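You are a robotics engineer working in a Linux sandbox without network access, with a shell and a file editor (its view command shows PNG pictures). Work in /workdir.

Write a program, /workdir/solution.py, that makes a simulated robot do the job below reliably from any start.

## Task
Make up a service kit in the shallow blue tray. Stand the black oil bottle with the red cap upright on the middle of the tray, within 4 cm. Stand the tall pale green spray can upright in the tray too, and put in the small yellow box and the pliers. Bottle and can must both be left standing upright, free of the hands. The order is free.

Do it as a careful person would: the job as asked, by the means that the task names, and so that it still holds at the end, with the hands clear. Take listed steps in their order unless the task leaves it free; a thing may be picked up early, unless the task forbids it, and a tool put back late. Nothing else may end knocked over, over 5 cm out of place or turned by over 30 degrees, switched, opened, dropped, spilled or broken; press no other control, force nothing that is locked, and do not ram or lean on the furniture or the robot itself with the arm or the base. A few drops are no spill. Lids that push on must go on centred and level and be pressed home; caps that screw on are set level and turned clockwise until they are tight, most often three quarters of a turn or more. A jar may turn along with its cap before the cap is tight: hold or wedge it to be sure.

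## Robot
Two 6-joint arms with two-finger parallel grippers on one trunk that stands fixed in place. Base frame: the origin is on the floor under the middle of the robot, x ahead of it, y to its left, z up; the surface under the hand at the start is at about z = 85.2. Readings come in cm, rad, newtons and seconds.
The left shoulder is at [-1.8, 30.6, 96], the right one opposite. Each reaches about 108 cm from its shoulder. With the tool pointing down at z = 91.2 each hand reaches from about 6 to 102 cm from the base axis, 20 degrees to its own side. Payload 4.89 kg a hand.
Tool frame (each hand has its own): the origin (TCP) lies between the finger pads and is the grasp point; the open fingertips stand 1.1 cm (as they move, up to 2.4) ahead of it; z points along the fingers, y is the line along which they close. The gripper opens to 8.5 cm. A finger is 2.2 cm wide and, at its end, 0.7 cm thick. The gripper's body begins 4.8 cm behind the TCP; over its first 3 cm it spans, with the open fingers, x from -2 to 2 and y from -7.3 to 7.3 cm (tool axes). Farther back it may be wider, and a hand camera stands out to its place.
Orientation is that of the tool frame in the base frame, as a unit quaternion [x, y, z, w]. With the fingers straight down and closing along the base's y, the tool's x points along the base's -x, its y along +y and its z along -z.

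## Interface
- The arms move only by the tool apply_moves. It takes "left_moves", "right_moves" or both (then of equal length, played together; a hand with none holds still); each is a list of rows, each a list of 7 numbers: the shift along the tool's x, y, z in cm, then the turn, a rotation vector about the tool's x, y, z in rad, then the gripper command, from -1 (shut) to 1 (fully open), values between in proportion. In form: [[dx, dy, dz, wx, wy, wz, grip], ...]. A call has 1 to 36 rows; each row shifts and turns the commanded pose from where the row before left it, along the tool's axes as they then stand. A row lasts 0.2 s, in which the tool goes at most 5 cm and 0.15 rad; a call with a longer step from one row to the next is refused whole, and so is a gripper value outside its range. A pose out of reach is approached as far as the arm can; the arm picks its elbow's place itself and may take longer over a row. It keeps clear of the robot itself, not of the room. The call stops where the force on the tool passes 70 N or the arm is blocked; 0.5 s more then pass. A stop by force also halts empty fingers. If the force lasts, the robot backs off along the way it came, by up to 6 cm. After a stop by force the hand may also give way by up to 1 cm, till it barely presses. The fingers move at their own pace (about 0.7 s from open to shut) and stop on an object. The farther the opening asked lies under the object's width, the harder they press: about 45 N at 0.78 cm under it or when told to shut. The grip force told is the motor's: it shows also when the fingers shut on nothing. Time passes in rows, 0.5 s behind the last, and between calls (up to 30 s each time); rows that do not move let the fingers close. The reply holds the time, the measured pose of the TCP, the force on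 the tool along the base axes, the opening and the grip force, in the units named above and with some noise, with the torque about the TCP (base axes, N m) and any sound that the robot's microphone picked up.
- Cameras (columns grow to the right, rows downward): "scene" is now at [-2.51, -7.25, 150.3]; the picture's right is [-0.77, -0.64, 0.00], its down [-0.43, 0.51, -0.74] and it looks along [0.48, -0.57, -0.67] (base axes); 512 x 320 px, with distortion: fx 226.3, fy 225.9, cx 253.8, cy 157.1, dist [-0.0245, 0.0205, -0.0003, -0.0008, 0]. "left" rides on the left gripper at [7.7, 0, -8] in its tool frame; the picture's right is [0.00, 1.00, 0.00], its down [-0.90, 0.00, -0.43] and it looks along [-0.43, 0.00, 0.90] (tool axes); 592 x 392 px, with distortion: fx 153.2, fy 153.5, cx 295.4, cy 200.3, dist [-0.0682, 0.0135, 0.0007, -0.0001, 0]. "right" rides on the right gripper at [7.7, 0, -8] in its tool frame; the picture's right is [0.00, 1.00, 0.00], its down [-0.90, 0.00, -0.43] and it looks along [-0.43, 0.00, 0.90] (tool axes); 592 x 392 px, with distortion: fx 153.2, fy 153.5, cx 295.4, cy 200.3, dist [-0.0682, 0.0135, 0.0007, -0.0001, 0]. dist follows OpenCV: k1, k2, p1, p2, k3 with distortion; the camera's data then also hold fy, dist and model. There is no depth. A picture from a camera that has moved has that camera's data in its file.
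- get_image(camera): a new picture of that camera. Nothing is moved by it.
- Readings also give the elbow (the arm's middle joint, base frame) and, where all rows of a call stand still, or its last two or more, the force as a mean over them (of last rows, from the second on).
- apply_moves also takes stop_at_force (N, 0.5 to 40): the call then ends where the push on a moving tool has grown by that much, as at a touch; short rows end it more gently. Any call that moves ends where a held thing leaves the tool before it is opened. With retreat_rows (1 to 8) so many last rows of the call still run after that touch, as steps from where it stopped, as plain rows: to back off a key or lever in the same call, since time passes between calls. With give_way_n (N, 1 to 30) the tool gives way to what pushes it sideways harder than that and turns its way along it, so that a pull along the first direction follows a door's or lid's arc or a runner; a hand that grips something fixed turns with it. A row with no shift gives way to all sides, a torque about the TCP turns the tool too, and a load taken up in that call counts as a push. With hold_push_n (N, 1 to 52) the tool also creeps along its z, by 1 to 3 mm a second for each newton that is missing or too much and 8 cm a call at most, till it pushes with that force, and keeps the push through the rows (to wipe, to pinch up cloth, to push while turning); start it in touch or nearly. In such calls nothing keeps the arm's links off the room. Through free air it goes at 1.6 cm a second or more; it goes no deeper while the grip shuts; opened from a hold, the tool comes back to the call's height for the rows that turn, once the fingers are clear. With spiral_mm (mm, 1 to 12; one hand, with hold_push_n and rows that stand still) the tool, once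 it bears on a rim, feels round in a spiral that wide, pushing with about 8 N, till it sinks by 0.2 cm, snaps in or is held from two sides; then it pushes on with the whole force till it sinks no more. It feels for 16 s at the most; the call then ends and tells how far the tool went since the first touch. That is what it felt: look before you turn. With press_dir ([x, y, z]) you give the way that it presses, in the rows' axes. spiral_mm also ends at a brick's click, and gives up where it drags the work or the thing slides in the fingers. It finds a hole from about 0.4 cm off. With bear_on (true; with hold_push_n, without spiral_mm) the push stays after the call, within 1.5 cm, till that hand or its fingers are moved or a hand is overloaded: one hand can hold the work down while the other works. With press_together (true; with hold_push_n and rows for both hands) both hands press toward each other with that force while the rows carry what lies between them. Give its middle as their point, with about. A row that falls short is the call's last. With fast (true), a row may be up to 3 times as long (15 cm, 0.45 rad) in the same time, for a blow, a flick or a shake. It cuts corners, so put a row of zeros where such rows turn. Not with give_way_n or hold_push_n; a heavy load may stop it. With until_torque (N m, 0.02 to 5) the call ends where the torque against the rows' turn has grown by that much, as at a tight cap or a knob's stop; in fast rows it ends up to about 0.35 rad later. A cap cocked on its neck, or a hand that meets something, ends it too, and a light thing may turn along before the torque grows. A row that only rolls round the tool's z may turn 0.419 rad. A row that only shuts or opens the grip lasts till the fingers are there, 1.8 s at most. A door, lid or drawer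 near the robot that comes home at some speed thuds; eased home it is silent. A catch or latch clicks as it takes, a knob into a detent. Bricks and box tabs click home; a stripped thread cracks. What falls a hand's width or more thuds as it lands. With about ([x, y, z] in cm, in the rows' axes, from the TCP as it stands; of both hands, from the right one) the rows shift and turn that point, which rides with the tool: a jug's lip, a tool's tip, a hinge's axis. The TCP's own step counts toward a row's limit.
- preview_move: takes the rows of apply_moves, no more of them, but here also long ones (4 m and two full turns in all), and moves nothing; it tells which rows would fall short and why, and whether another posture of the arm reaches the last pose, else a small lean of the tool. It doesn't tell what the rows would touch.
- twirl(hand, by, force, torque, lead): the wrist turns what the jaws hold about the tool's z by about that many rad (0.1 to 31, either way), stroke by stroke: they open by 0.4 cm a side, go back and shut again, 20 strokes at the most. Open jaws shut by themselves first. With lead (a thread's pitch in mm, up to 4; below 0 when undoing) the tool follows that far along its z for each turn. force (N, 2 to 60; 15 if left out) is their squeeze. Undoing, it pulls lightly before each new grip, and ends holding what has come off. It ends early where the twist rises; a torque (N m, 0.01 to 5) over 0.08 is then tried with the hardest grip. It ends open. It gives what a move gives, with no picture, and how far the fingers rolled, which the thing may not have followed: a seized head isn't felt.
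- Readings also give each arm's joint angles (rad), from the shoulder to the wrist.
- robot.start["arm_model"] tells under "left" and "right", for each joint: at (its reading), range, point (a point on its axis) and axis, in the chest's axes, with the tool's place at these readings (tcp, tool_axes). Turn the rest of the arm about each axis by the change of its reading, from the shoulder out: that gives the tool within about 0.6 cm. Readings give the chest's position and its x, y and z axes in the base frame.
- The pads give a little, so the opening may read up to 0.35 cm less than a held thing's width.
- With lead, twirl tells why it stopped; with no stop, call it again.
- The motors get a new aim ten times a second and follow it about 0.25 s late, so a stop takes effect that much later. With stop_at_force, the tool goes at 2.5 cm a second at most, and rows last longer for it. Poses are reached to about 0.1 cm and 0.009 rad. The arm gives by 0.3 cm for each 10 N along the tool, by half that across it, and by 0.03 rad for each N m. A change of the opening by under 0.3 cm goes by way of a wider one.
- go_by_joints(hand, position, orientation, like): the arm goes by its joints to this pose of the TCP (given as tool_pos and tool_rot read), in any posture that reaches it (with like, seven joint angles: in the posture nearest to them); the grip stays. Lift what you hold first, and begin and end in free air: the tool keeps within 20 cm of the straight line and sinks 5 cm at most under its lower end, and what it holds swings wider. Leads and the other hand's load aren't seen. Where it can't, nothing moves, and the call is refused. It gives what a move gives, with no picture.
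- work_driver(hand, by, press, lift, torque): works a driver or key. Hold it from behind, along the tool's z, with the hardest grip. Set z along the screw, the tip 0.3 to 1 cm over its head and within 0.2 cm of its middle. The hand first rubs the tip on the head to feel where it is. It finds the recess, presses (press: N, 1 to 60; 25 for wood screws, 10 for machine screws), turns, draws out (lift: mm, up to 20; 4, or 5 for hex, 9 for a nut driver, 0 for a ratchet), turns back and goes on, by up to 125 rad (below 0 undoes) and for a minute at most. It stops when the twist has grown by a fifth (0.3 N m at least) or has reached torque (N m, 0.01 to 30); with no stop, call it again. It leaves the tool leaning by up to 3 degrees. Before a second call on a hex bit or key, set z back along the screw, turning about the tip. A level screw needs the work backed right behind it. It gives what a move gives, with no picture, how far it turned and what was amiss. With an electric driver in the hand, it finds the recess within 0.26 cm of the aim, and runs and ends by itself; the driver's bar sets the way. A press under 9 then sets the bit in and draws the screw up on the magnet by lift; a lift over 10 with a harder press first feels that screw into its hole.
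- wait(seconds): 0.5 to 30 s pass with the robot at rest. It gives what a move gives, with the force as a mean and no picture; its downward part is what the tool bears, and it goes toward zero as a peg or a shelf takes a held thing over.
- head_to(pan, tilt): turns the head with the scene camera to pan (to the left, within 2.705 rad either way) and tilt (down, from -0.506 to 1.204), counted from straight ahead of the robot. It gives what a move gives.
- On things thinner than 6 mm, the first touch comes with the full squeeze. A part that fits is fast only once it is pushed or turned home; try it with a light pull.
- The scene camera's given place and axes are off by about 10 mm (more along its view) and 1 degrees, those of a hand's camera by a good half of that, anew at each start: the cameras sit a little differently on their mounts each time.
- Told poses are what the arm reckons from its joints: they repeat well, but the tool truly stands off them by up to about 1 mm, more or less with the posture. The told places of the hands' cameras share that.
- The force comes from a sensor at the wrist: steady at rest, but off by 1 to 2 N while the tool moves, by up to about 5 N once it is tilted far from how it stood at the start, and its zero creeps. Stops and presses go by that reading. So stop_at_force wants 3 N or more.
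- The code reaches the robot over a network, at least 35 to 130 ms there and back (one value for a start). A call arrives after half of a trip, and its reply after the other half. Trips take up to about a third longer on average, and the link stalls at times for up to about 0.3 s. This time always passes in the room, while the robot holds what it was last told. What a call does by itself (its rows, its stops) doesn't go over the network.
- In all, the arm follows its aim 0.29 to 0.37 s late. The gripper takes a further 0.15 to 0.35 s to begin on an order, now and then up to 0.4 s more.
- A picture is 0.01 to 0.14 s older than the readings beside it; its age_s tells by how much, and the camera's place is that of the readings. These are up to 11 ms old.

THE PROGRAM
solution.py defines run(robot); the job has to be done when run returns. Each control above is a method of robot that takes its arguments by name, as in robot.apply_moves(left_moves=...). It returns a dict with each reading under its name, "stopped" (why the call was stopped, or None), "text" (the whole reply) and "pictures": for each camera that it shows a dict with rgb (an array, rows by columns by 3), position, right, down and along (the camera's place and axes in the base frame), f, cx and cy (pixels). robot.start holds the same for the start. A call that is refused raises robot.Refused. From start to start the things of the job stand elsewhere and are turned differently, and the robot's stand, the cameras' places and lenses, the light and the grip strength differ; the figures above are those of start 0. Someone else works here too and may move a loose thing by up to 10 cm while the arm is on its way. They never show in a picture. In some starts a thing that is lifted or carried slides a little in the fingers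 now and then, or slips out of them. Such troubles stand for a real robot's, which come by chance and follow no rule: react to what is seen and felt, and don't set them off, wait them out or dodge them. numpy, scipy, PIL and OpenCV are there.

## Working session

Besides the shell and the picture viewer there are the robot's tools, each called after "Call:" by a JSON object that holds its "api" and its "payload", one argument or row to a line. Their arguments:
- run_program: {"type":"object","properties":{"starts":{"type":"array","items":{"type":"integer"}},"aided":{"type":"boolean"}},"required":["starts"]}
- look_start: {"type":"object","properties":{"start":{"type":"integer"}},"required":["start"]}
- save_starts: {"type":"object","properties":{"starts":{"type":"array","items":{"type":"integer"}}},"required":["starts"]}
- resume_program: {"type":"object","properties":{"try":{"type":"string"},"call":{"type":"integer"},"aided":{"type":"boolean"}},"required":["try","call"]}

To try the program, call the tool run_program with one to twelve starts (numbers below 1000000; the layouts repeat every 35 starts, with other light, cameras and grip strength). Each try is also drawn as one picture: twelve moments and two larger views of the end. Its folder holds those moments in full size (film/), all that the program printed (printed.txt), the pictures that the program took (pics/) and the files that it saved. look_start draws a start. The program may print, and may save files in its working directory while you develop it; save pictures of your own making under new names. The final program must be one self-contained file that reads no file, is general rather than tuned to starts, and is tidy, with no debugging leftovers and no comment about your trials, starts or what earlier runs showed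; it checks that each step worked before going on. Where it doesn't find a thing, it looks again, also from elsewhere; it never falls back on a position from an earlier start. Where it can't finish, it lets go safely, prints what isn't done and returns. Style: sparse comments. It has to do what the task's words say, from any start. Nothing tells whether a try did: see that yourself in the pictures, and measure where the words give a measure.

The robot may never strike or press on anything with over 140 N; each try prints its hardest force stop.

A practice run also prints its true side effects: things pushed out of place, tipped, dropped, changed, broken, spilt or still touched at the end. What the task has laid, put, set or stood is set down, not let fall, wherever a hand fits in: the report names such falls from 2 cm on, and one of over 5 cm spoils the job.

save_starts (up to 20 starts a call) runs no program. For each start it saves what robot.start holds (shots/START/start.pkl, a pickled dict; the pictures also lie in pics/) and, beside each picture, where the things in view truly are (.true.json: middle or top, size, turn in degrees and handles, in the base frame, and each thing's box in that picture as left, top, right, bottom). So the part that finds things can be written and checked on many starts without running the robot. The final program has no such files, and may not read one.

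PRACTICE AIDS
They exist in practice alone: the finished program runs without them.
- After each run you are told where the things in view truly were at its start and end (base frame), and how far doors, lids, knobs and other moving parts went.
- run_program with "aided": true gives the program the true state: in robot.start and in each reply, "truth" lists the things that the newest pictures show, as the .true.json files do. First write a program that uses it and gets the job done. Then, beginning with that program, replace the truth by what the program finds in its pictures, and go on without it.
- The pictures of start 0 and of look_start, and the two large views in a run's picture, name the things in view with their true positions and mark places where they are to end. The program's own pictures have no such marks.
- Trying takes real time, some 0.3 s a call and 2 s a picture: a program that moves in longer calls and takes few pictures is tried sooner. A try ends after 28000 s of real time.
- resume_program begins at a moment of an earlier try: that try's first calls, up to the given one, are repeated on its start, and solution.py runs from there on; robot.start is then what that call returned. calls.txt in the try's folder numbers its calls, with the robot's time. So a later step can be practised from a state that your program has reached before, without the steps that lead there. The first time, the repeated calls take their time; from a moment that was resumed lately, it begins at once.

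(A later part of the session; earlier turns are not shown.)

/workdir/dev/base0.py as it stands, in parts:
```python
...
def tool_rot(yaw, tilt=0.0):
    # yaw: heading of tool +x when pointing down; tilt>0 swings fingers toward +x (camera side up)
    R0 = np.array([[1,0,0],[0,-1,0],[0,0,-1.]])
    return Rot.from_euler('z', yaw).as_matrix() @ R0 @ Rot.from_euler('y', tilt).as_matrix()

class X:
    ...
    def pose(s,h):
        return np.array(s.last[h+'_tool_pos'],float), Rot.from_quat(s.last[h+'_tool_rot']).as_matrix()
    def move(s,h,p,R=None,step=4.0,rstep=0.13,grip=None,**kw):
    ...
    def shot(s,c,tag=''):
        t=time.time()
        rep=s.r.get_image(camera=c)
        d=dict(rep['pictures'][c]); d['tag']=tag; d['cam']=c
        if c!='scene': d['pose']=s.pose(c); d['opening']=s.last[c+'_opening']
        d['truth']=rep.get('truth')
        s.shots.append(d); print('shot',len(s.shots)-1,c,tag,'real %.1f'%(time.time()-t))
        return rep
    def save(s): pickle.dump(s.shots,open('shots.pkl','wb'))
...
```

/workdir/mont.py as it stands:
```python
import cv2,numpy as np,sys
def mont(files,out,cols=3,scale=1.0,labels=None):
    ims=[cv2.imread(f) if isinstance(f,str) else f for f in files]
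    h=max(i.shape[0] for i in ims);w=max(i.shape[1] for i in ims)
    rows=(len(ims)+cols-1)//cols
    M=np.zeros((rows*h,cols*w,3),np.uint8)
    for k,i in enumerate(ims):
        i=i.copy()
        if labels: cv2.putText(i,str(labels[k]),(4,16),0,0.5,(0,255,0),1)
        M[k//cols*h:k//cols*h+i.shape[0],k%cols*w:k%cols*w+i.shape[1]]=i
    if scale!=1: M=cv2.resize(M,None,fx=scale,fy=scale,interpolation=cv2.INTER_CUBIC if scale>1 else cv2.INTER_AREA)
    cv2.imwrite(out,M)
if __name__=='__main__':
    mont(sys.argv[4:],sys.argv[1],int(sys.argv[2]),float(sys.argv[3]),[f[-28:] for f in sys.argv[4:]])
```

View /workdir/v/a.png

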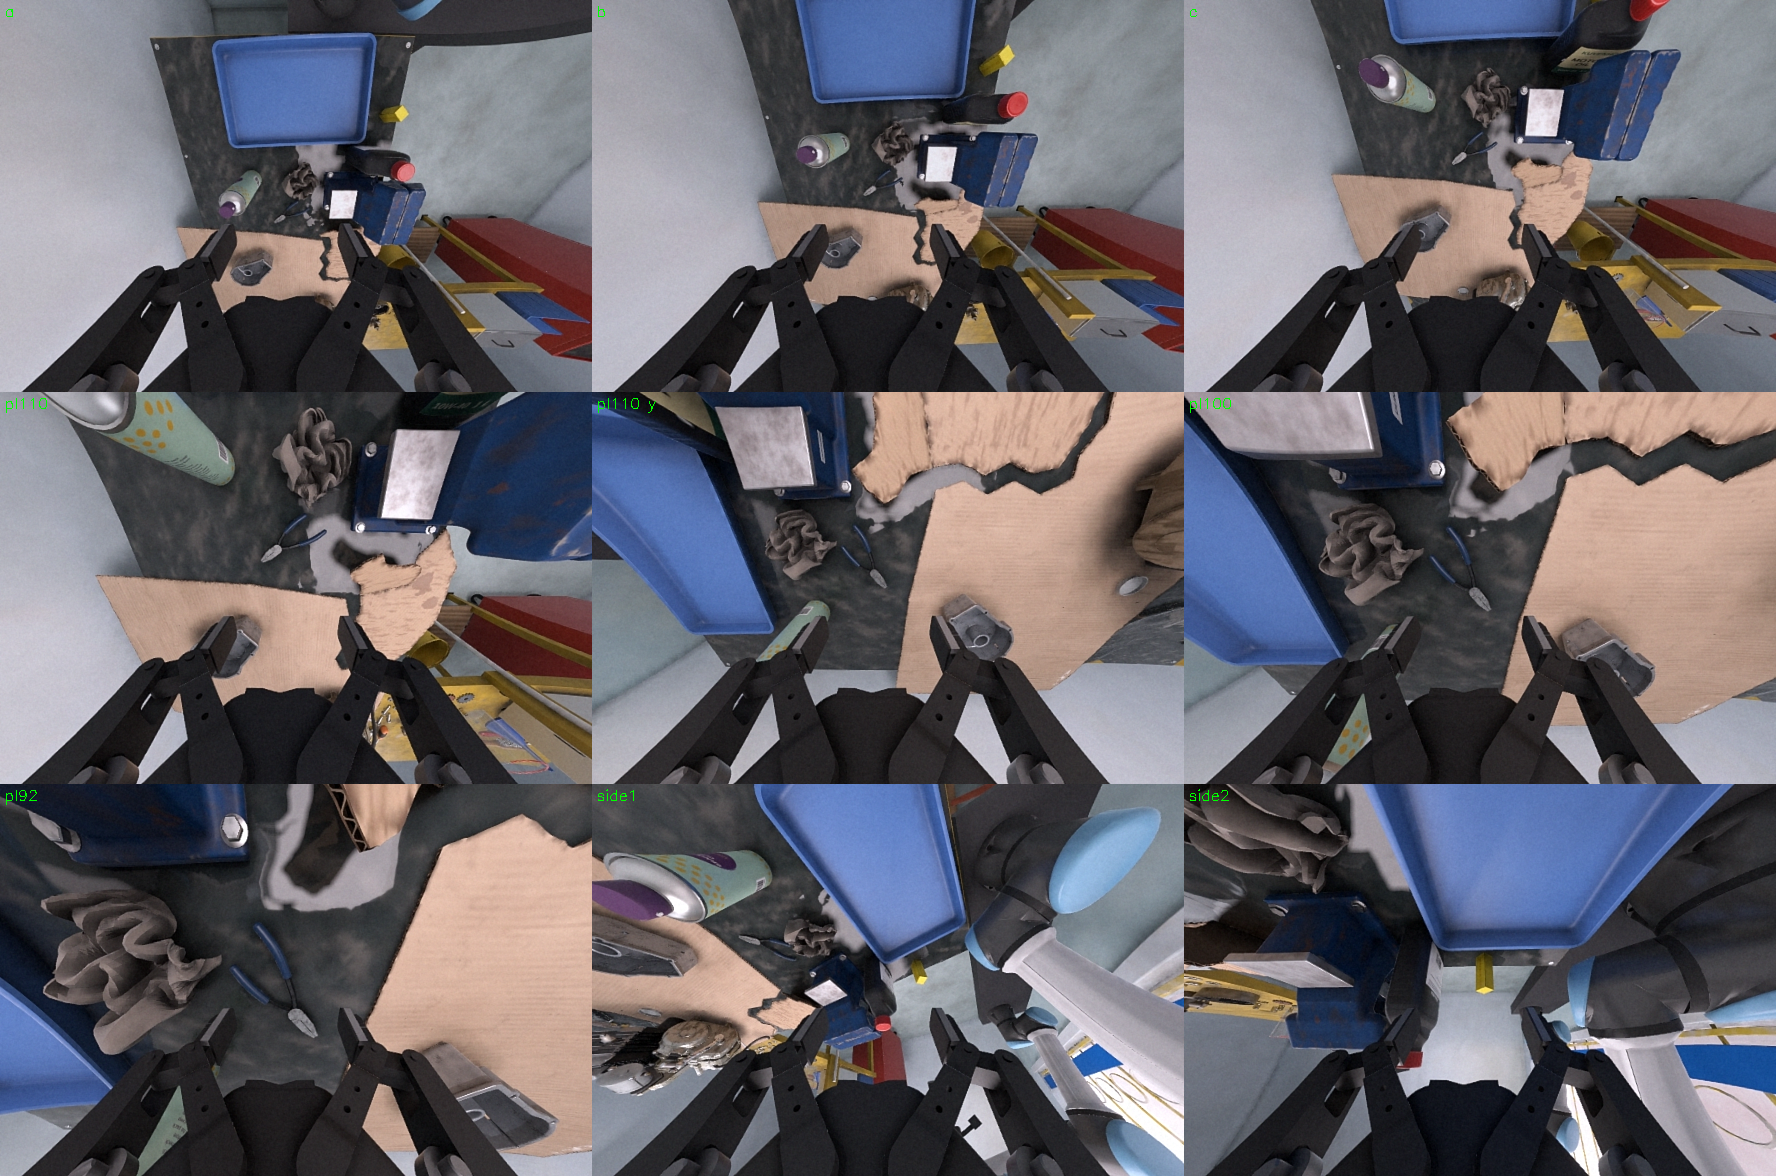

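View /workdir/v/b.png

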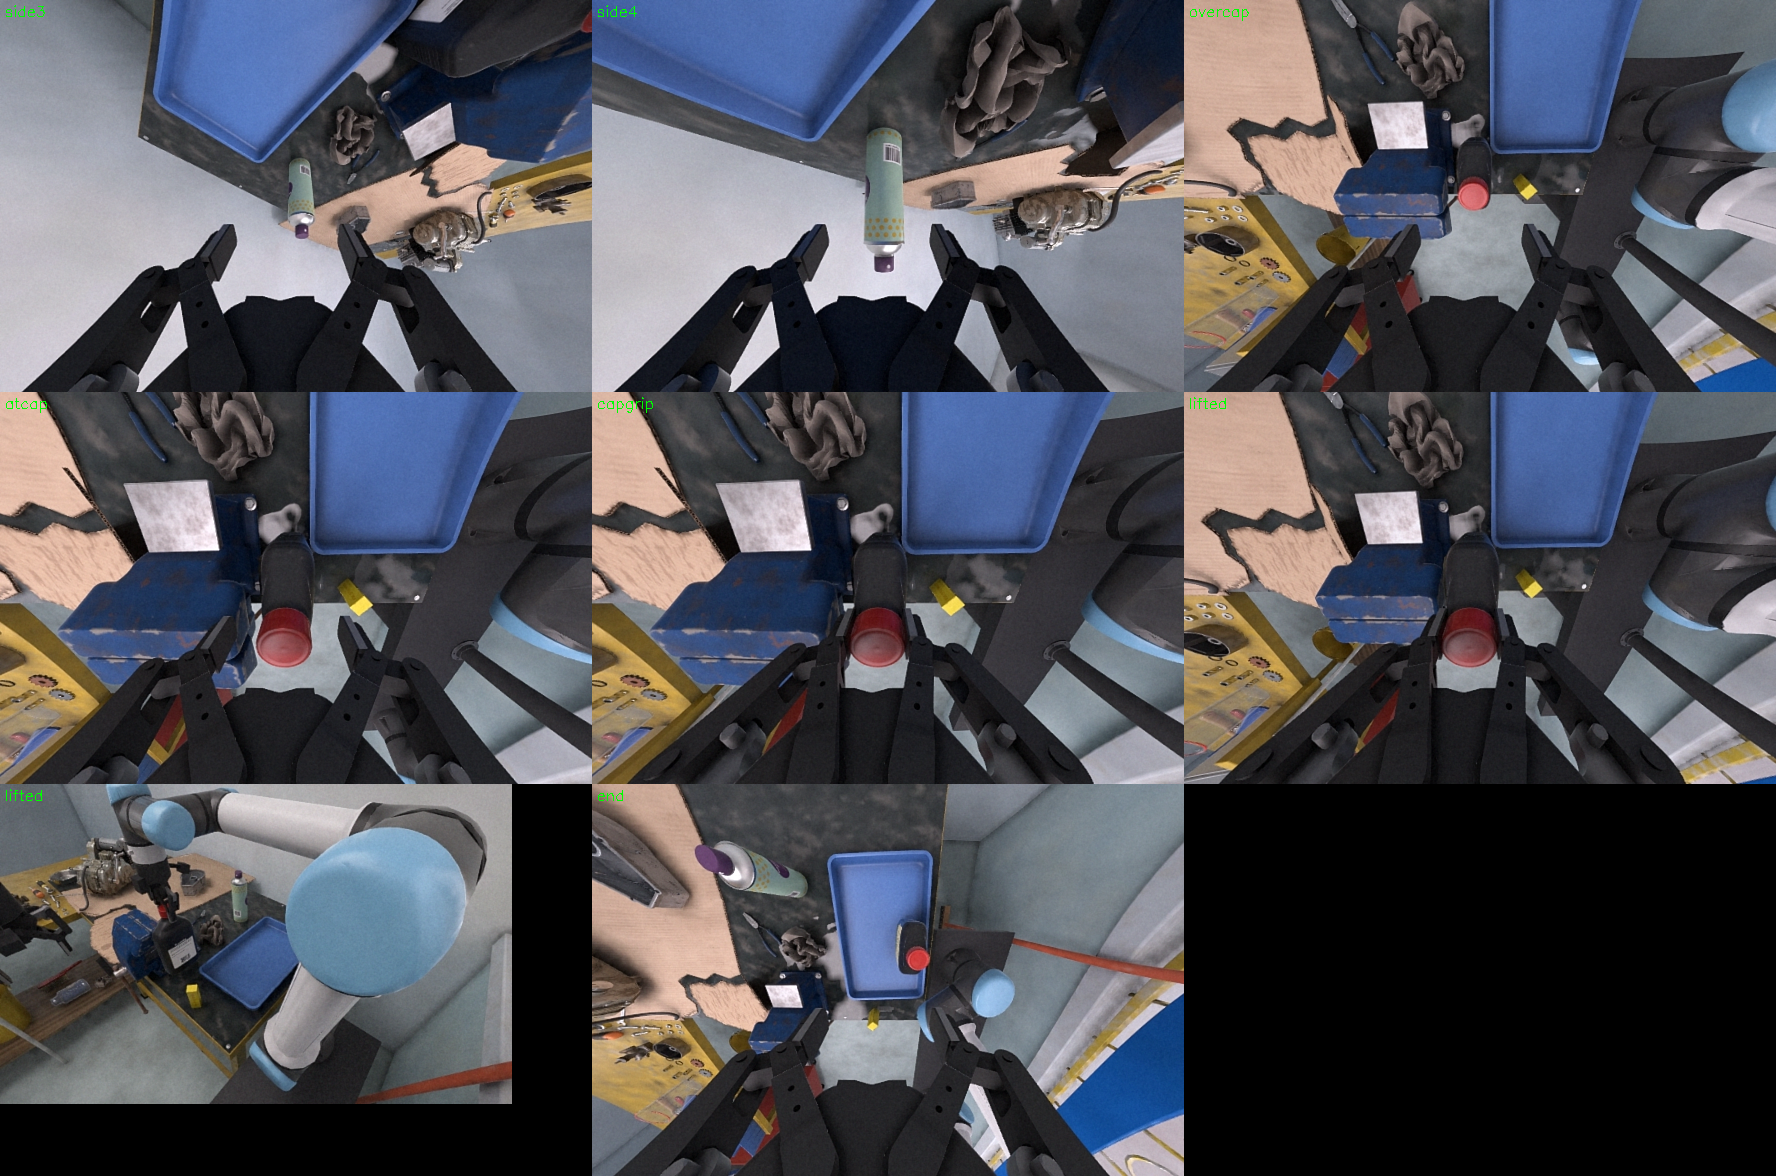

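```bash
cd /workdir; cat > dev/camtools.py <<'E'
import numpy as np, cv2
def axes(p): return np.array([p['right'],p['down'],p['along']],float).T
def proj(p,P):
    X=(np.asarray(P,float)-p['position'])@axes(p)
    x,y=X[...,0]/X[...,2],X[...,1]/X[...,2]
    k1,k2,p1,p2,k3=p['dist']; r2=x*x+y*y; k=1+k1*r2+k2*r2**2+k3*r2**3
    return np.stack([p['f']*(x*k+2*p1*x*y+p2*(r2+2*x*x))+p['cx'],p['fy']*(y*k+p1*(r2+2*y*y)+2*p2*x*y)+p['cy']],-1)
def ray(p,uv):
    K=np.array([[p['f'],0,p['cx']],[0,p['fy'],p['cy']],[0,0,1]])
    n=cv2.undistortPointsIter(np.array(uv,float).reshape(-1,1,2),K,np.array(p['dist'],float),None,None,(3,50,1e-9)).reshape(-1,2)
    return np.c_[n,np.ones(len(n))]@axes(p).T
def onplane(p,uv,z):
    d=ray(p,uv); return p['position']+d*((z-p['position'][2])/d[:,2])[:,None]
def tri(obs):
    A=np.zeros((3,3));b=np.zeros(3)
    for p,uv in obs:
        d=ray(p,uv)[0]; d/=np.linalg.norm(d); M=np.eye(3)-np.outer(d,d); A+=M;b+=M@p['position']
    return np.linalg.solve(A,b)
def crop(p,box,s,pts=()):
    x0,y0,x1,y1=box
    im=cv2.resize(np.ascontiguousarray(p['rgb'][y0:y1,x0:x1,::-1]),None,fx=s,fy=s,interpolation=cv2.INTER_CUBIC)
    im=(255*(im/255.)**0.7).astype(np.uint8)
    for P,c in pts:
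        for u in proj(p,P):
            if np.all(np.abs(u)<2000): cv2.circle(im,(int((u[0]-x0+.5)*s),int((u[1]-y0+.5)*s)),1,c,-1)
    return im
E
python3 - <<'E'
import sys; sys.path.insert(0,'dev')
from camtools import *
import pickle
from mont import mont
S=pickle.load(open('runs/004_start0/shots.pkl','rb'))
def rings(q1):
    er=np.array([np.cos(q1),np.sin(q1),0]);el=np.array([-np.sin(q1),np.cos(q1),0]);a=np.linspace(0,6.283,60)[:,None]
    return [(np.array([6,-42,96])+l*el+6*(np.cos(a)*er+np.sin(a)*[0,0,1]),c) for l,c in((7,(0,255,0)),(13.8,(0,255,255)),(20,(0,0,255)))]
ims=[crop(S[7],(340,0,592,200),3,rings(-0.888)),crop(S[8],(340,60,592,300),3,rings(-0.838)),crop(S[11],(380,40,592,280),3,rings(-0.056)),crop(S[16],(280,130,480,300),3,rings(-0.846))]
mont(ims,'v/a.png',2)
d=pickle.load(open('shots/15/start.pkl','rb'))['pictures']
print('corner',onplane(d['scene'],[[1180/3,598/3],[1080/3,575/3],[1212/3,950/3],[1110/3,750/3]],0))
print('bench',onplane(d['scene'],[[1072/3,608/3],[1085/3,312/3],[340/3,415/3],[790/3,262/3]],85.2))
E
```

```text
corner [[136.98504664 -66.84896963   0.        ]
 [136.56121855 -41.75387645   0.        ]
 [ 54.67889273 -65.12023022   0.        ]
 [ 88.00918598 -48.47318547   0.        ]]
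bench [[ 53.97752294 -15.53357026  85.2       ]
 [120.46898821 -16.85968068  85.2       ]
 [ 55.28259472  86.81017745  85.2       ]
 [121.26018606  37.87756364  85.2       ]]
```

View /workdir/v/a.png

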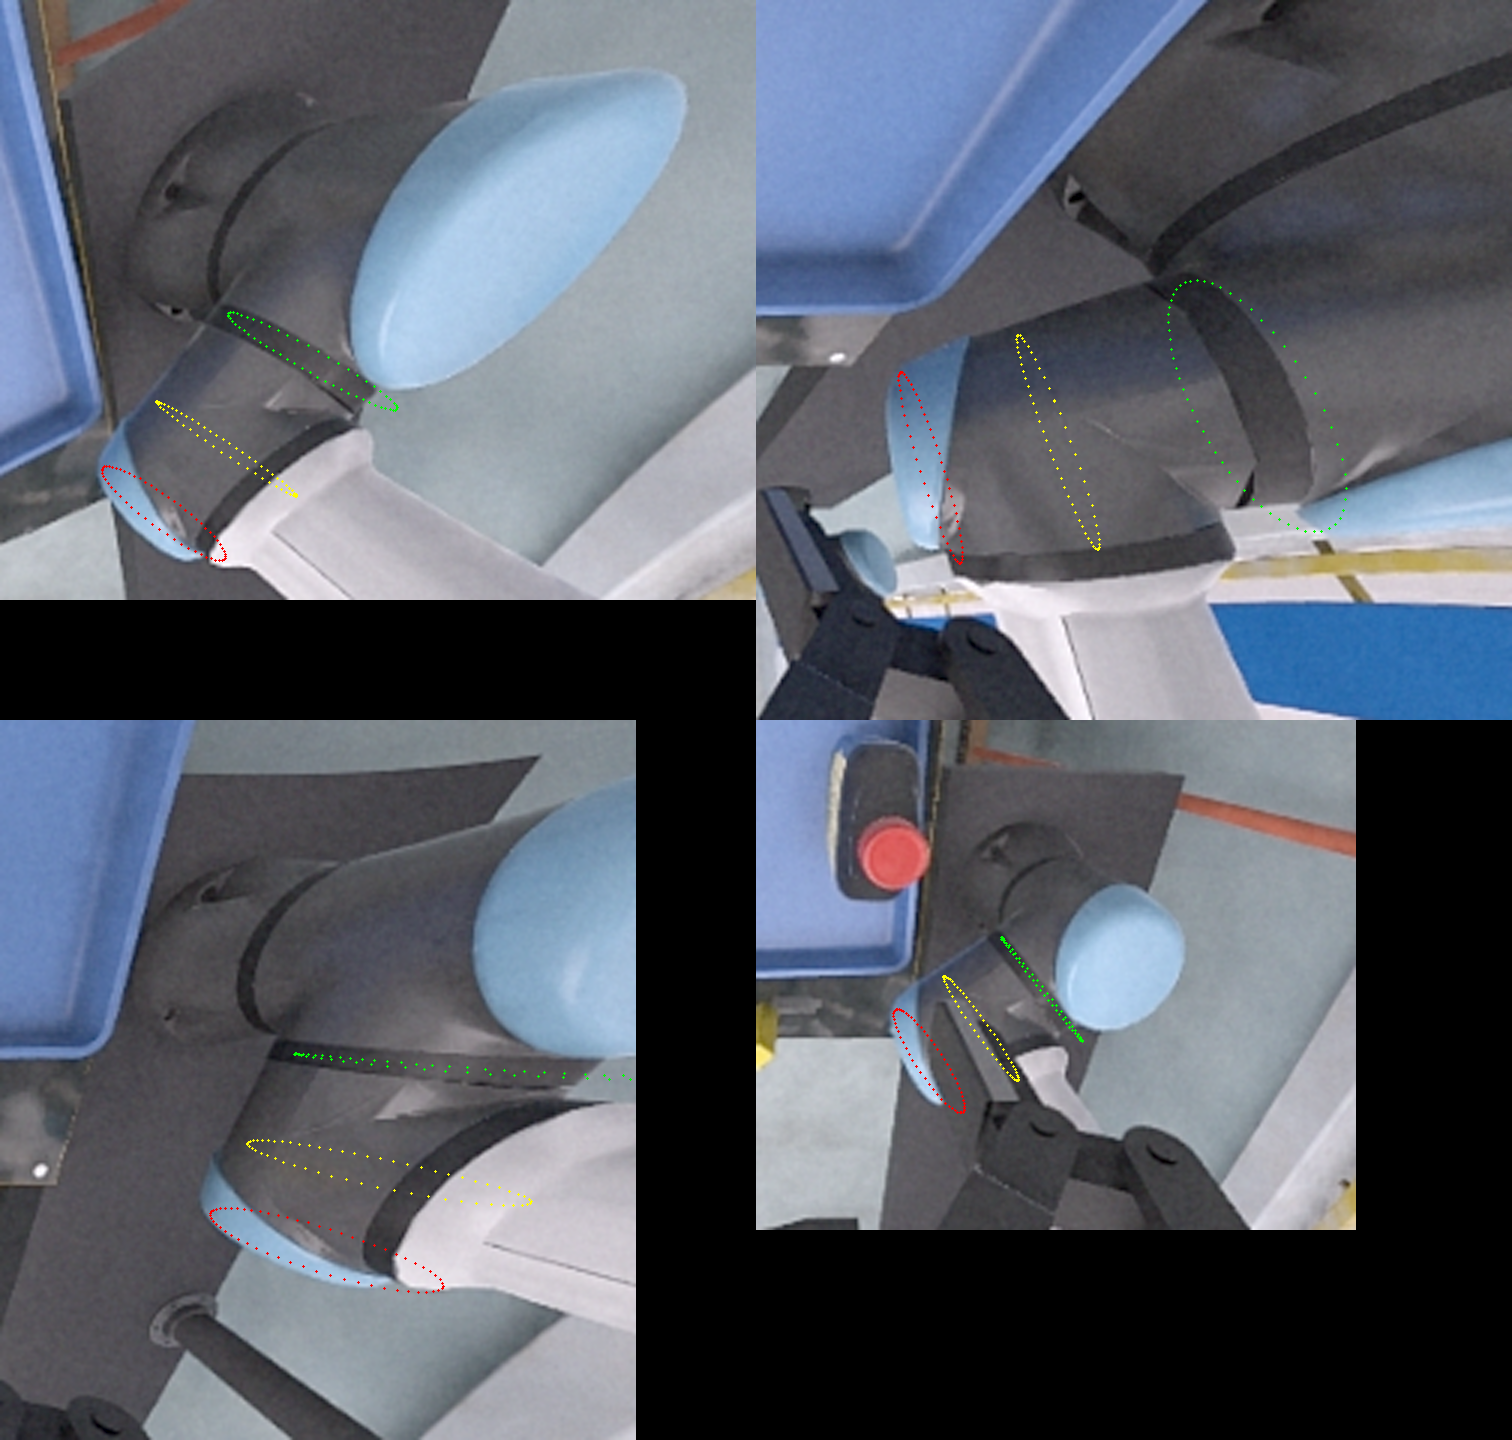

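```bash
cd /workdir; cat > dev/kin0.py <<'E'
def fk(q):
    q1,q2,_,q4,q5,q6,q7=q
    er=np.array([np.cos(q1),np.sin(q1),0]);el=np.array([-np.sin(q1),np.cos(q1),0]);ez=np.array([0,0,1.])
    d=lambda a: np.sin(a)*er+np.cos(a)*ez
    b=q2+q4-q5+np.pi/2
    w=d(b); W=np.array([6,-42,96.])+13.4*el+42.5*d(q2)+39.2*d(q2+q4)+10*w
    z=np.sin(q6)*d(b+np.pi/2)+np.cos(q6)*el
    x=Rot.from_rotvec(z*q7).apply(-w)
    return W+24.2*z, np.array([x,np.cross(z,x),z]).T
E
cat > dev/e2.py <<'E'
def run(robot):
    x=X(robot); h='right'
    def tray(rep):
        for t in rep.get('truth',[]):
            if t['name']=='blue parts tray': return t['centre'],t['yaw']
    def goq(q1,q2,**kw):
        # keep the TCP at z=124
        a=np.arccos((124+24.2-96-42.5*np.cos(q2))/39.2)
        p,R=fk([q1,q2,0,a-q2,a,np.pi/2,0])
        return x.move(h,p,R,**kw)
    x.move('left',[40,15,125])
    x.move(h,x.pose(h)[0]*[1,1,0]+[0,0,124])
    for q2 in (-0.7,-0.5,0.2,0.0,-0.3):
        goq(-0.3,q2)
        t0=tray(x.shot(h,'t'))
        for q1 in np.arange(-0.5,-1.25 if q2<-0.1 else -1.0,-0.05):
            rep=goq(q1,q2,step=0.7)
            hp=[l for l in rep['text'].split('\n') if 'hardest' in l]
            print('PROBE',q2,round(q1,2),rep['right_joint angles'][:2],t0,tray(rep),hp,rep['stopped'])
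            if rep['stopped'] or tray(rep)!=t0: break
        goq(-0.3,q2,step=2)
    x.save()
E
cat dev/base0.py dev/kin0.py dev/e2.py > solution.py; python3 -c "
from solution import *
print(fk([-0.588,-0.206,0.0,2.513,3.197,1.726,0.122]), tool_rot(np.pi*.75,-.9))
print(fk([-0.838,-0.251,0.0,2.066,1.255,1.122,-2.534]), tool_rot(np.pi*1.5,-.7))"
```

```text
(array([ 48.99003191, -59.051048  , 104.00145075]), array([[-0.44095353,  0.70689447,  0.55304629],
       [ 0.43847134,  0.70731619, -0.55447876],
       [-0.78313656, -0.00200442, -0.62184654]])) [[-0.43954462  0.70710678  0.55389577]
 [ 0.43954462  0.70710678 -0.55389577]
 [-0.78332691  0.         -0.62160997]]
(array([ 40.06861091, -44.12795578, 103.90535467]), array([[-0.00500827, -0.99998468,  0.00235858],
       [-0.76333636,  0.00534667,  0.64597911],
       [-0.64598182,  0.00143485, -0.76335144]])) [[-1.69829081e-16 -1.00000000e+00  1.43045062e-16]
 [-7.64842187e-01  2.22044605e-16  6.44217687e-01]
 [-6.44217687e-01  0.00000000e+00 -7.64842187e-01]]
```

Call:
{"api": "run_program", "payload": {
  "starts": [2,0,34],
  "aided": true
}}

```text
start 2: the program ran to its end; ended at 88 s after 55 calls; force stops 0; side effects: none; picture: runs/005_start2/film.png
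truly, at the start (base frame, cm): motor oil bottle middle [50.0, -26.0, 96.3], turned 90.0 degrees; blue tray top [31.0, -56.5, 85.6], turned 90.0 degrees; parts cleaner can middle [69.9, -71.1, 95.7], turned -165.0 degrees; yellow spark plug box middle [40.8, -24.9, 89.4], turned 72.0 degrees; blue parts tray middle [31.0, -56.5, 87.1], turned 90.0 degrees; blue pliers middle [73.3, -57.2, 85.7], turned 0.0 degrees; lid middle [50.0, -26.0, 106.7], turned 90.0 degrees; oily rag middle [59.1, -46.2, 89.5], turned 130.0 degrees; sliding vice jaw middle [63.0, -19.3, 96.0], slid to 0.8 (shut 0.0, open 8.0); vice handle middle [61.6, -10.0, 86.3], turned to 576.0 degrees (shut 0.0, open 5760.0); pliers handle middle [74.9, -55.4, 85.7], turned to -0.0 degrees (shut 0.0, open 32.0)
truly, at the end (base frame, cm): motor oil bottle middle [50.0, -26.0, 96.3], turned 90.0 degrees; blue tray top [31.5, -57.4, 85.6], turned 91.0 degrees; parts cleaner can middle [69.9, -71.1, 95.7], turned -165.0 degrees; yellow spark plug box middle [40.8, -24.9, 89.4], turned 72.0 degrees; blue parts tray middle [31.5, -57.4, 87.1], turned 91.0 degrees; blue pliers middle [73.3, -57.2, 85.7], turned 0.0 degrees; lid middle [50.0, -26.0, 106.7], turned 90.0 degrees; oily rag middle [59.1, -46.2, 89.5], turned 130.0 degrees; sliding vice jaw middle [63.0, -19.3, 96.0], slid to 0.8 (shut 0.0, open 8.0); spray button middle [69.9, -71.1, 107.6], slid to -0.0 (shut 0.0, open 0.3)
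truly, parts that move: sliding vice jaw slides from 0 (shut) to 80 (open) mm: 8 at the start, 8 to 8 on the way, 8 at the end; vice handle turns from 0 (shut) to 5760 (open) degrees: 576 at the start, 576 to 576 on the way, 576 at the end; pliers handle turns from 0 (shut) to 32 (open) degrees: -0 at the start, -0 to -0 on the way, -0 at the end; spray button slides from 0 (shut) to 3 (open) mm: -0 at the start, -0 to -0 on the way, -0 at the end
0.0] t 72.9 None real 1.7
shot 4 right t real 1.0
move right [ 43.04 -46.97 124.  ] -> [43.04, -46.95, 123.99] F [0.4, 0.5, 0.0] M [-0.09, 0.1, -0.01] op 8.53 0.1 q [-0.497, -0.297, 0.0, 1.567, 1.267, 1.574, -0.003] t 75.9 None real 2.8
PROBE -0.3 -0.5 [-0.497, -0.297] ([31.4, -57.3, 87.1], 90.0) ([31.4, -57.3, 87.1], 90.0) [] None
move right [ 42.74 -48.81 124.  ] -> [42.77, -48.78, 124.01] F [0.1, 0.3, 0.6] M [-0.04, 0.02, 0.0] op 8.53 0.0 q [-0.552, -0.298, 0.0, 1.569, 1.267, 1.567, 0.003] t 77.2 None real 1.6
PROBE -0.3 -0.55 [-0.552, -0.298] ([31.4, -57.3, 87.1], 90.0) ([31.4, -57.3, 87.1], 90.0) [] None
move right [ 42.36 -50.64 124.  ] -> [42.38, -50.67, 124.0] F [0.2, 0.2, 0.6] M [-0.04, 0.04, 0.0] op 8.53 0.0 q [-0.602, -0.304, 0.0, 1.574, 1.278, 1.567, -0.005] t 78.5 None real 1.7
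PROBE -0.3 -0.6 [-0.602, -0.304] ([31.4, -57.3, 87.1], 90.0) ([31.4, -57.3, 87.1], 90.0) [] None
move right [ 41.88 -52.44 124.  ] -> [41.87, -52.47, 123.98] F [-0.1, 0.3, 0.4] M [-0.08, 0.02, -0.01] op 8.53 0.0 q [-0.649, -0.297, 0.0, 1.567, 1.267, 1.574, 0.003] t 79.9 None real 1.3
PROBE -0.3 -0.65 [-0.649, -0.297] ([31.4, -57.3, 87.1], 90.0) ([31.4, -57.3, 87.1], 90.0) [] None
move right [ 41.31 -54.22 124.  ] -> [41.34, -54.25, 124.0] F [0.3, 0.2, 0.3] M [-0.05, 0.07, 0.0] op 8.53 0.0 q [-0.698, -0.297, 0.0, 1.567, 1.267, 1.573, -0.002] t 81.2 None real 1.1
PROBE -0.3 -0.7 [-0.698, -0.297] ([31.4, -57.3, 87.1], 90.0) ([31.4, -57.3, 87.1], 90.0) [] None
move right [ 40.66 -55.97 124.  ] -> [40.65, -55.92, 124.0] F [0.3, 0.2, 0.3] M [-0.05, 0.07, 0.0] op 8.53 0.1 q [-0.749, -0.302, 0.0, 1.573, 1.272, 1.571, 0.003] t 82.5 None real 1.2
PROBE -0.3 -0.75 [-0.749, -0.302] ([31.4, -57.3, 87.1], 90.0) ([31.4, -57.3, 87.1], 90.0) [] None
move right [ 39.92 -57.69 124.  ] -> [39.86, -57.69, 124.02] F [0.5, 0.2, 0.3] M [-0.05, 0.06, 0.01] op 8.53 0.0 q [-0.801, -0.302, 0.0, 1.573, 1.272, 1.571, -0.002] t 83.8 None real 1.6
PROBE -0.3 -0.8 [-0.801, -0.302] ([31.4, -57.3, 87.1], 90.0) ([31.4, -57.3, 87.1], 90.0) [] None
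move right [ 39.09 -59.36 124.  ] -> [39.08, -59.33, 123.92] F [0.1, 0.3, 0.2] M [-0.09, 0.03, 0.02] op 8.53 0.2 q [-0.85, -0.302, 0.0, 1.574, 1.274, 1.569, 0.002] t 85.2 None real 1.2
PROBE -0.3 -0.85 [-0.85, -0.302] ([31.4, -57.3, 87.1], 90.0) ([31.5, -57.4, 87.1], 91.0) [] None
move right [ 43.29 -39.51 124.  ] -> [43.28, -39.54, 124.08] F [0.2, -0.4, 0.6] M [0.04, 0.01, 0.01] op 8.53 0.0 q [-0.3, -0.297, 0.0, 1.566, 1.264, 1.571, -0.003] t 88.1 None real 2.4

start 0: the program ran to its end; ended at 100 s after 60 calls; force stops 0; side effects: none; picture: runs/005_start0/film.png
truly, at the start (base frame, cm): motor oil bottle middle [50.0, -31.0, 96.3], turned 90.0 degrees; blue tray top [34.0, -53.3, 85.6], turned 92.0 degrees; parts cleaner can middle [58.5, -68.5, 95.7], turned -33.0 degrees; yellow spark plug box middle [38.2, -25.9, 89.4], turned -43.0 degrees; blue parts tray middle [34.0, -53.3, 87.1], turned 92.0 degrees; blue pliers middle [73.0, -55.0, 85.7], turned -180.0 degrees; spray button middle [58.5, -68.5, 107.6], slid to -0.0 (shut 0.0, open 0.3); lid middle [50.0, -31.0, 106.7], turned 90.0 degrees; oily rag middle [59.1, -51.2, 89.5], turned 130.0 degrees; sliding vice jaw middle [63.0, -24.3, 96.0], slid to 0.8 (shut 0.0, open 8.0); pliers handle middle [71.4, -56.7, 85.7], turned to -0.0 degrees (shut 0.0, open 32.0); vice handle middle [61.6, -15.0, 86.3], turned to 576.0 degrees (shut 0.0, open 5760.0)
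truly, at the end (base frame, cm): motor oil bottle middle [50.0, -31.0, 96.3], turned 90.0 degrees; blue tray top [34.8, -54.4, 85.6], turned 92.0 degrees; parts cleaner can middle [58.5, -68.5, 95.7], turned -33.0 degrees; yellow spark plug box middle [38.2, -25.9, 89.4], turned -43.0 degrees; blue parts tray middle [34.8, -54.4, 87.1], turned 92.0 degrees; blue pliers middle [73.0, -55.0, 85.7], turned -180.0 degrees; lid middle [50.0, -31.0, 106.7], turned 90.0 degrees; spray button middle [58.5, -68.5, 107.6], slid to -0.0 (shut 0.0, open 0.3); sliding vice jaw middle [63.0, -24.3, 96.0], slid to 0.8 (shut 0.0, open 8.0); oily rag middle [59.1, -51.2, 89.5], turned 130.0 degrees
truly, parts that move: spray button slides from 0 (shut) to 3 (open) mm: -0 at the start, -0 to -0 on the way, -0 at the end; sliding vice jaw slides from 0 (shut) to 80 (open) mm: 8 at the start, 8 to 8 on the way, 8 at the end; pliers handle turns from 0 (shut) to 32 (open) degrees: -0 at the start, -0 to -0 on the way, -0 at the end; vice handle turns from 0 (shut) to 5760 (open) degrees: 576 at the start, 576 to 576 on the way, 576 at the end
87.1], 92.0) ([34.7, -54.4, 87.1], 92.0) [] None
move right [ 42.74 -48.81 124.  ] -> [42.78, -48.87, 123.96] F [0.2, 0.7, 0.2] M [-0.1, 0.04, 0.0] op 8.52 0.2 q [-0.548, -0.3, 0.0, 1.573, 1.276, 1.576, 0.003] t 87.0 None real 1.1
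PROBE -0.3 -0.55 [-0.548, -0.3] ([34.7, -54.4, 87.1], 92.0) ([34.7, -54.4, 87.1], 92.0) [] None
move right [ 42.36 -50.64 124.  ] -> [42.42, -50.63, 123.97] F [0.0, 0.7, 0.2] M [-0.11, 0.02, 0.01] op 8.52 0.0 q [-0.597, -0.297, 0.0, 1.567, 1.267, 1.573, -0.003] t 88.3 None real 1.1
PROBE -0.3 -0.6 [-0.597, -0.297] ([34.7, -54.4, 87.1], 92.0) ([34.7, -54.4, 87.1], 92.0) [] None
move right [ 41.88 -52.44 124.  ] -> [41.81, -52.43, 124.04] F [0.0, 0.9, 0.1] M [-0.13, 0.0, -0.02] op 8.52 0.0 q [-0.654, -0.304, 0.0, 1.573, 1.271, 1.566, -0.005] t 89.7 None real 1.7
PROBE -0.3 -0.65 [-0.654, -0.304] ([34.7, -54.4, 87.1], 92.0) ([34.7, -54.4, 87.1], 92.0) [] None
move right [ 41.31 -54.22 124.  ] -> [41.34, -54.2, 124.05] F [0.4, 0.6, 0.1] M [-0.09, 0.05, -0.01] op 8.52 0.0 q [-0.695, -0.298, 0.0, 1.567, 1.269, 1.576, 0.009] t 91.1 None real 1.1
PROBE -0.3 -0.7 [-0.695, -0.298] ([34.7, -54.4, 87.1], 92.0) ([34.7, -54.4, 87.1], 92.0) [] None
move right [ 40.66 -55.97 124.  ] -> [40.65, -55.96, 123.98] F [0.6, 0.6, 0.5] M [-0.09, 0.09, 0.0] op 8.52 0.2 q [-0.752, -0.302, 0.0, 1.573, 1.272, 1.567, -0.005] t 92.5 None real 1.6
PROBE -0.3 -0.75 [-0.752, -0.302] ([34.7, -54.4, 87.1], 92.0) ([34.7, -54.4, 87.1], 92.0) [] None
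move right [ 39.92 -57.69 124.  ] -> [39.91, -57.7, 123.98] F [-0.1, 0.3, -0.1] M [-0.05, -0.02, 0.01] op 8.52 0.0 q [-0.803, -0.302, 0.0, 1.573, 1.271, 1.566, -0.002] t 93.8 None real 1.6
PROBE -0.3 -0.8 [-0.803, -0.302] ([34.7, -54.4, 87.1], 92.0) ([34.7, -54.4, 87.1], 92.0) [] None
move right [ 39.09 -59.36 124.  ] -> [39.05, -59.35, 124.02] F [0.0, -0.1, 0.2] M [0.02, -0.01, -0.01] op 8.52 0.1 q [-0.848, -0.3, 0.0, 1.571, 1.271, 1.573, 0.002] t 95.2 None real 2.2
PROBE -0.3 -0.85 [-0.848, -0.3] ([34.7, -54.4, 87.1], 92.0) ([34.7, -54.4, 87.1], 92.0) [] None
move right [ 38.18 -61.   124.  ] -> [38.2, -61.04, 124.01] F [0.2, 0.4, 0.4] M [-0.06, 0.01, 0.01] op 8.52 0.0 q [-0.899, -0.298, 0.0, 1.569, 1.271, 1.573, -0.005] t 96.6 None real 1.8
PROBE -0.3 -0.9 [-0.899, -0.298] ([34.7, -54.4, 87.1], 92.0) ([34.8, -54.4, 87.1], 92.0) [] None
move right [ 43.29 -39.51 124.  ] -> [43.43, -39.52, 123.89] F [-0.3, -0.2, 0.3] M [0.04, -0.07, 0.0] op 8.52 0.0 q [-0.293, -0.297, 0.0, 1.571, 1.278, 1.58, 0.019] t 99.7 None real 3.4

start 34: the program ran to its end; ended at 94 s after 60 calls; force stops 0; side effects: none; picture: runs/005_start34/film.png
truly, at the start (base frame, cm): motor oil bottle middle [44.1, -28.2, 96.3], turned -53.0 degrees; blue tray top [29.4, -58.1, 85.6], turned 87.0 degrees; parts cleaner can middle [57.4, -75.5, 95.7], turned 158.0 degrees; yellow spark plug box middle [34.3, -26.2, 89.4], turned 112.0 degrees; blue parts tray middle [29.4, -58.1, 87.1], turned 87.0 degrees; blue pliers middle [70.4, -76.7, 85.7], turned -46.0 degrees; lid middle [44.1, -28.2, 106.7], turned -53.0 degrees; oily rag middle [59.1, -51.2, 89.5], turned 130.0 degrees; sliding vice jaw middle [63.0, -24.3, 96.0], slid to 0.8 (shut 0.0, open 8.0); vice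 handle middle [61.6, -15.0, 86.3], turned to 576.0 degrees (shut 0.0, open 5760.0)
truly, at the end (base frame, cm): motor oil bottle middle [44.1, -28.2, 96.3], turned -53.0 degrees; blue tray top [29.8, -59.0, 85.6], turned 87.0 degrees; parts cleaner can middle [57.4, -75.5, 95.7], turned 158.0 degrees; yellow spark plug box middle [34.3, -26.2, 89.4], turned 112.0 degrees; blue parts tray middle [29.8, -59.0, 87.1], turned 87.0 degrees; blue pliers middle [70.4, -76.7, 85.7], turned -46.0 degrees; lid middle [44.1, -28.2, 106.7], turned -53.0 degrees; sliding vice jaw middle [63.0, -24.3, 96.0], slid to 0.8 (shut 0.0, open 8.0); oily rag middle [59.1, -51.2, 89.5], turned 130.0 degrees; spray button middle [57.4, -75.5, 107.6], slid to -0.0 (shut 0.0, open 0.3)
truly, parts that move: sliding vice jaw slides from 0 (shut) to 80 (open) mm: 8 at the start, 8 to 8 on the way, 8 at the end; vice handle turns from 0 (shut) to 5760 (open) degrees: 576 at the start, 576 to 576 on the way, 576 at the end; spray button slides from 0 (shut) to 3 (open) mm: -0 at the start, -0 to -0 on the way, -0 at the end; pliers handle turns from 0 (shut) to 32 (open) degrees: -0 at the start, -0 to -0 on the way, -0 at the end
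58.9, 87.1], 87.0) ([29.7, -58.9, 87.1], 87.0) [] None
move right [ 42.74 -48.81 124.  ] -> [42.75, -48.87, 124.05] F [0.4, 0.4, -0.6] M [-0.06, 0.06, 0.01] op 8.51 0.0 q [-0.55, -0.298, 0.0, 1.567, 1.269, 1.574, -0.005] t 81.7 None real 1.3
PROBE -0.3 -0.55 [-0.55, -0.298] ([29.7, -58.9, 87.1], 87.0) ([29.7, -58.9, 87.1], 87.0) [] None
move right [ 42.36 -50.64 124.  ] -> [42.36, -50.57, 123.99] F [0.5, 0.1, -0.7] M [-0.01, 0.08, 0.0] op 8.51 0.1 q [-0.599, -0.3, 0.0, 1.571, 1.269, 1.573, 0.002] t 83.0 None real 1.3
PROBE -0.3 -0.6 [-0.599, -0.3] ([29.7, -58.9, 87.1], 87.0) ([29.7, -58.9, 87.1], 87.0) [] None
move right [ 41.88 -52.44 124.  ] -> [41.9, -52.49, 123.97] F [-0.2, 0.0, -0.7] M [-0.01, -0.01, 0.02] op 8.51 0.0 q [-0.651, -0.298, 0.0, 1.569, 1.269, 1.571, 0.002] t 84.3 None real 1.8
PROBE -0.3 -0.65 [-0.651, -0.298] ([29.7, -58.9, 87.1], 87.0) ([29.7, -58.9, 87.1], 87.0) [] None
move right [ 41.31 -54.22 124.  ] -> [41.26, -54.21, 123.99] F [0.6, 0.4, -0.9] M [-0.05, 0.1, 0.02] op 8.51 0.1 q [-0.702, -0.305, 0.0, 1.576, 1.278, 1.569, -0.002] t 85.6 None real 1.0
PROBE -0.3 -0.7 [-0.702, -0.305] ([29.7, -58.9, 87.1], 87.0) ([29.7, -58.9, 87.1], 87.0) [] None
move right [ 40.66 -55.97 124.  ] -> [40.72, -55.96, 123.98] F [0.7, 0.4, -1.0] M [-0.07, 0.12, 0.01] op 8.51 0.0 q [-0.75, -0.3, 0.0, 1.571, 1.272, 1.569, -0.009] t 86.8 None real 1.5
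PROBE -0.3 -0.75 [-0.75, -0.3] ([29.7, -58.9, 87.1], 87.0) ([29.7, -58.9, 87.1], 87.0) [] None
move right [ 39.92 -57.69 124.  ] -> [39.88, -57.73, 124.09] F [-0.1, 0.1, -0.4] M [0.0, -0.01, -0.01] op 8.51 0.0 q [-0.799, -0.3, 0.0, 1.569, 1.271, 1.574, 0.005] t 88.2 None real 1.6
PROBE -0.3 -0.8 [-0.799, -0.3] ([29.7, -58.9, 87.1], 87.0) ([29.7, -58.9, 87.1], 87.0) [] None
move right [ 39.09 -59.36 124.  ] -> [39.12, -59.34, 123.98] F [0.3, 0.3, -0.3] M [-0.03, 0.05, 0.0] op 8.51 0.1 q [-0.848, -0.3, 0.0, 1.571, 1.272, 1.573, 0.0] t 89.4 None real 1.7
PROBE -0.3 -0.85 [-0.848, -0.3] ([29.7, -58.9, 87.1], 87.0) ([29.7, -58.9, 87.1], 87.0) [] None
move right [ 38.18 -61.   124.  ] -> [38.18, -60.98, 123.99] F [0.5, 0.2, -0.2] M [-0.02, 0.09, 0.01] op 8.51 0.1 q [-0.902, -0.302, 0.0, 1.571, 1.271, 1.567, -0.002] t 90.7 None real 1.1
PROBE -0.3 -0.9 [-0.902, -0.302] ([29.7, -58.9, 87.1], 87.0) ([29.8, -59.0, 87.1], 87.0) [] None
move right [ 43.29 -39.51 124.  ] -> [43.3, -39.49, 124.03] F [-0.1, 0.1, -0.5] M [-0.02, -0.02, 0.01] op 8.51 0.1 q [-0.297, -0.297, 0.0, 1.567, 1.269, 1.574, 0.002] t 93.8 None real 2.5
```

```bash
cd /workdir; python3 - <<'E'
import re,numpy as np
for s in (2,0,34):
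    L=[l for l in open(f'runs/005_start{s}/printed.txt') if l.startswith('PROBE')]
    rows=[]
    for l in L:
        n=[float(x) for x in re.findall(r'-?\d+\.?\d*',l)]
        rows.append(n)
    for i,n in enumerate(rows):
        last=i==len(rows)-1 or rows[i+1][0]!=n[0]
        if not last: continue
        q1,q2=n[2:4]; c=np.array(n[8:10]); yaw=np.radians(n[11])
        # rim with rounded corners r=2.5
        a=np.linspace(0,2*np.pi,400); 
        P=np.c_[np.sign(np.cos(a))*17.5+2.5*np.cos(a),np.sign(np.sin(a))*10+2.5*np.sin(a)]
        P=np.concatenate([np.linspace(P[k],P[(k+1)%400],30) for k in range(400)])
        W=c+P@np.array([[np.cos(yaw),np.sin(yaw)],[-np.sin(yaw),np.cos(yaw)]])-[6,-42]
        r=W@[np.cos(q1),np.sin(q1)]; l=W@[-np.sin(q1),np.cos(q1)]
        m=(l<21)
        k=np.argmin(np.where(m,np.abs(r),99))
        print(s,'q2',n[0],'q1',q1,'moved',n[4:6]!=n[8:10],n[4:6],n[8:10],'min radial %.1f at lateral %.1f'%(r[k],l[k]), 'dist %.1f'%np.hypot(r[k],7), L[i].split(')')[-1].strip()[:80])
E
```

```text
2 q2 -0.7 q1 -0.798 moved True [31.0, -56.5] [31.1, -56.7] min radial 6.0 at lateral 12.8 dist 9.2 [] None
2 q2 -0.5 q1 -0.801 moved True [31.1, -56.7] [31.2, -56.8] min radial 6.1 at lateral 12.8 dist 9.3 [] None
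2 q2 0.2 q1 -0.85 moved True [31.2, -56.8] [31.3, -57.1] min radial 5.8 at lateral 13.1 dist 9.1 [] None
2 q2 0.0 q1 -0.852 moved True [31.3, -57.1] [31.4, -57.3] min radial 6.0 at lateral 13.0 dist 9.2 [] None
2 q2 -0.3 q1 -0.85 moved True [31.4, -57.3] [31.5, -57.4] min radial 6.1 at lateral 12.7 dist 9.3 [] None
0 q2 -0.7 q1 -0.848 moved True [34.0, -53.3] [34.2, -53.6] min radial 5.0 at lateral 16.8 dist 8.6 [] None
0 q2 -0.5 q1 -0.841 moved True [34.2, -53.6] [34.3, -53.6] min radial 5.2 at lateral 16.9 dist 8.7 [] None
0 q2 0.2 q1 -0.899 moved True [34.3, -53.6] [34.6, -54.2] min radial 4.8 at lateral 17.2 dist 8.5 [] None
0 q2 0.0 q1 -0.899 moved True [34.6, -54.2] [34.7, -54.4] min radial 5.1 at lateral 17.1 dist 8.6 [] None
0 q2 -0.3 q1 -0.899 moved True [34.7, -54.4] [34.8, -54.4] min radial 5.1 at lateral 17.2 dist 8.7 [] None
34 q2 -0.7 q1 -0.848 moved True [29.4, -58.1] [29.5, -58.3] min radial 5.8 at lateral 12.0 dist 9.1 [] None
34 q2 -0.5 q1 -0.855 moved True [29.5, -58.3] [29.6, -58.4] min radial 5.8 at lateral 12.0 dist 9.1 [] None
34 q2 0.2 q1 -0.901 moved True [29.6, -58.4] [29.7, -58.8] min radial 5.6 at lateral 12.2 dist 9.0 [] None
34 q2 0.0 q1 -0.899 moved True [29.7, -58.8] [29.7, -58.9] min radial 5.7 at lateral 12.1 dist 9.1 [] None
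34 q2 -0.3 q1 -0.902 moved True [29.7, -58.9] [29.8, -59.0] min radial 5.8 at lateral 12.2 dist 9.1 [] None
```

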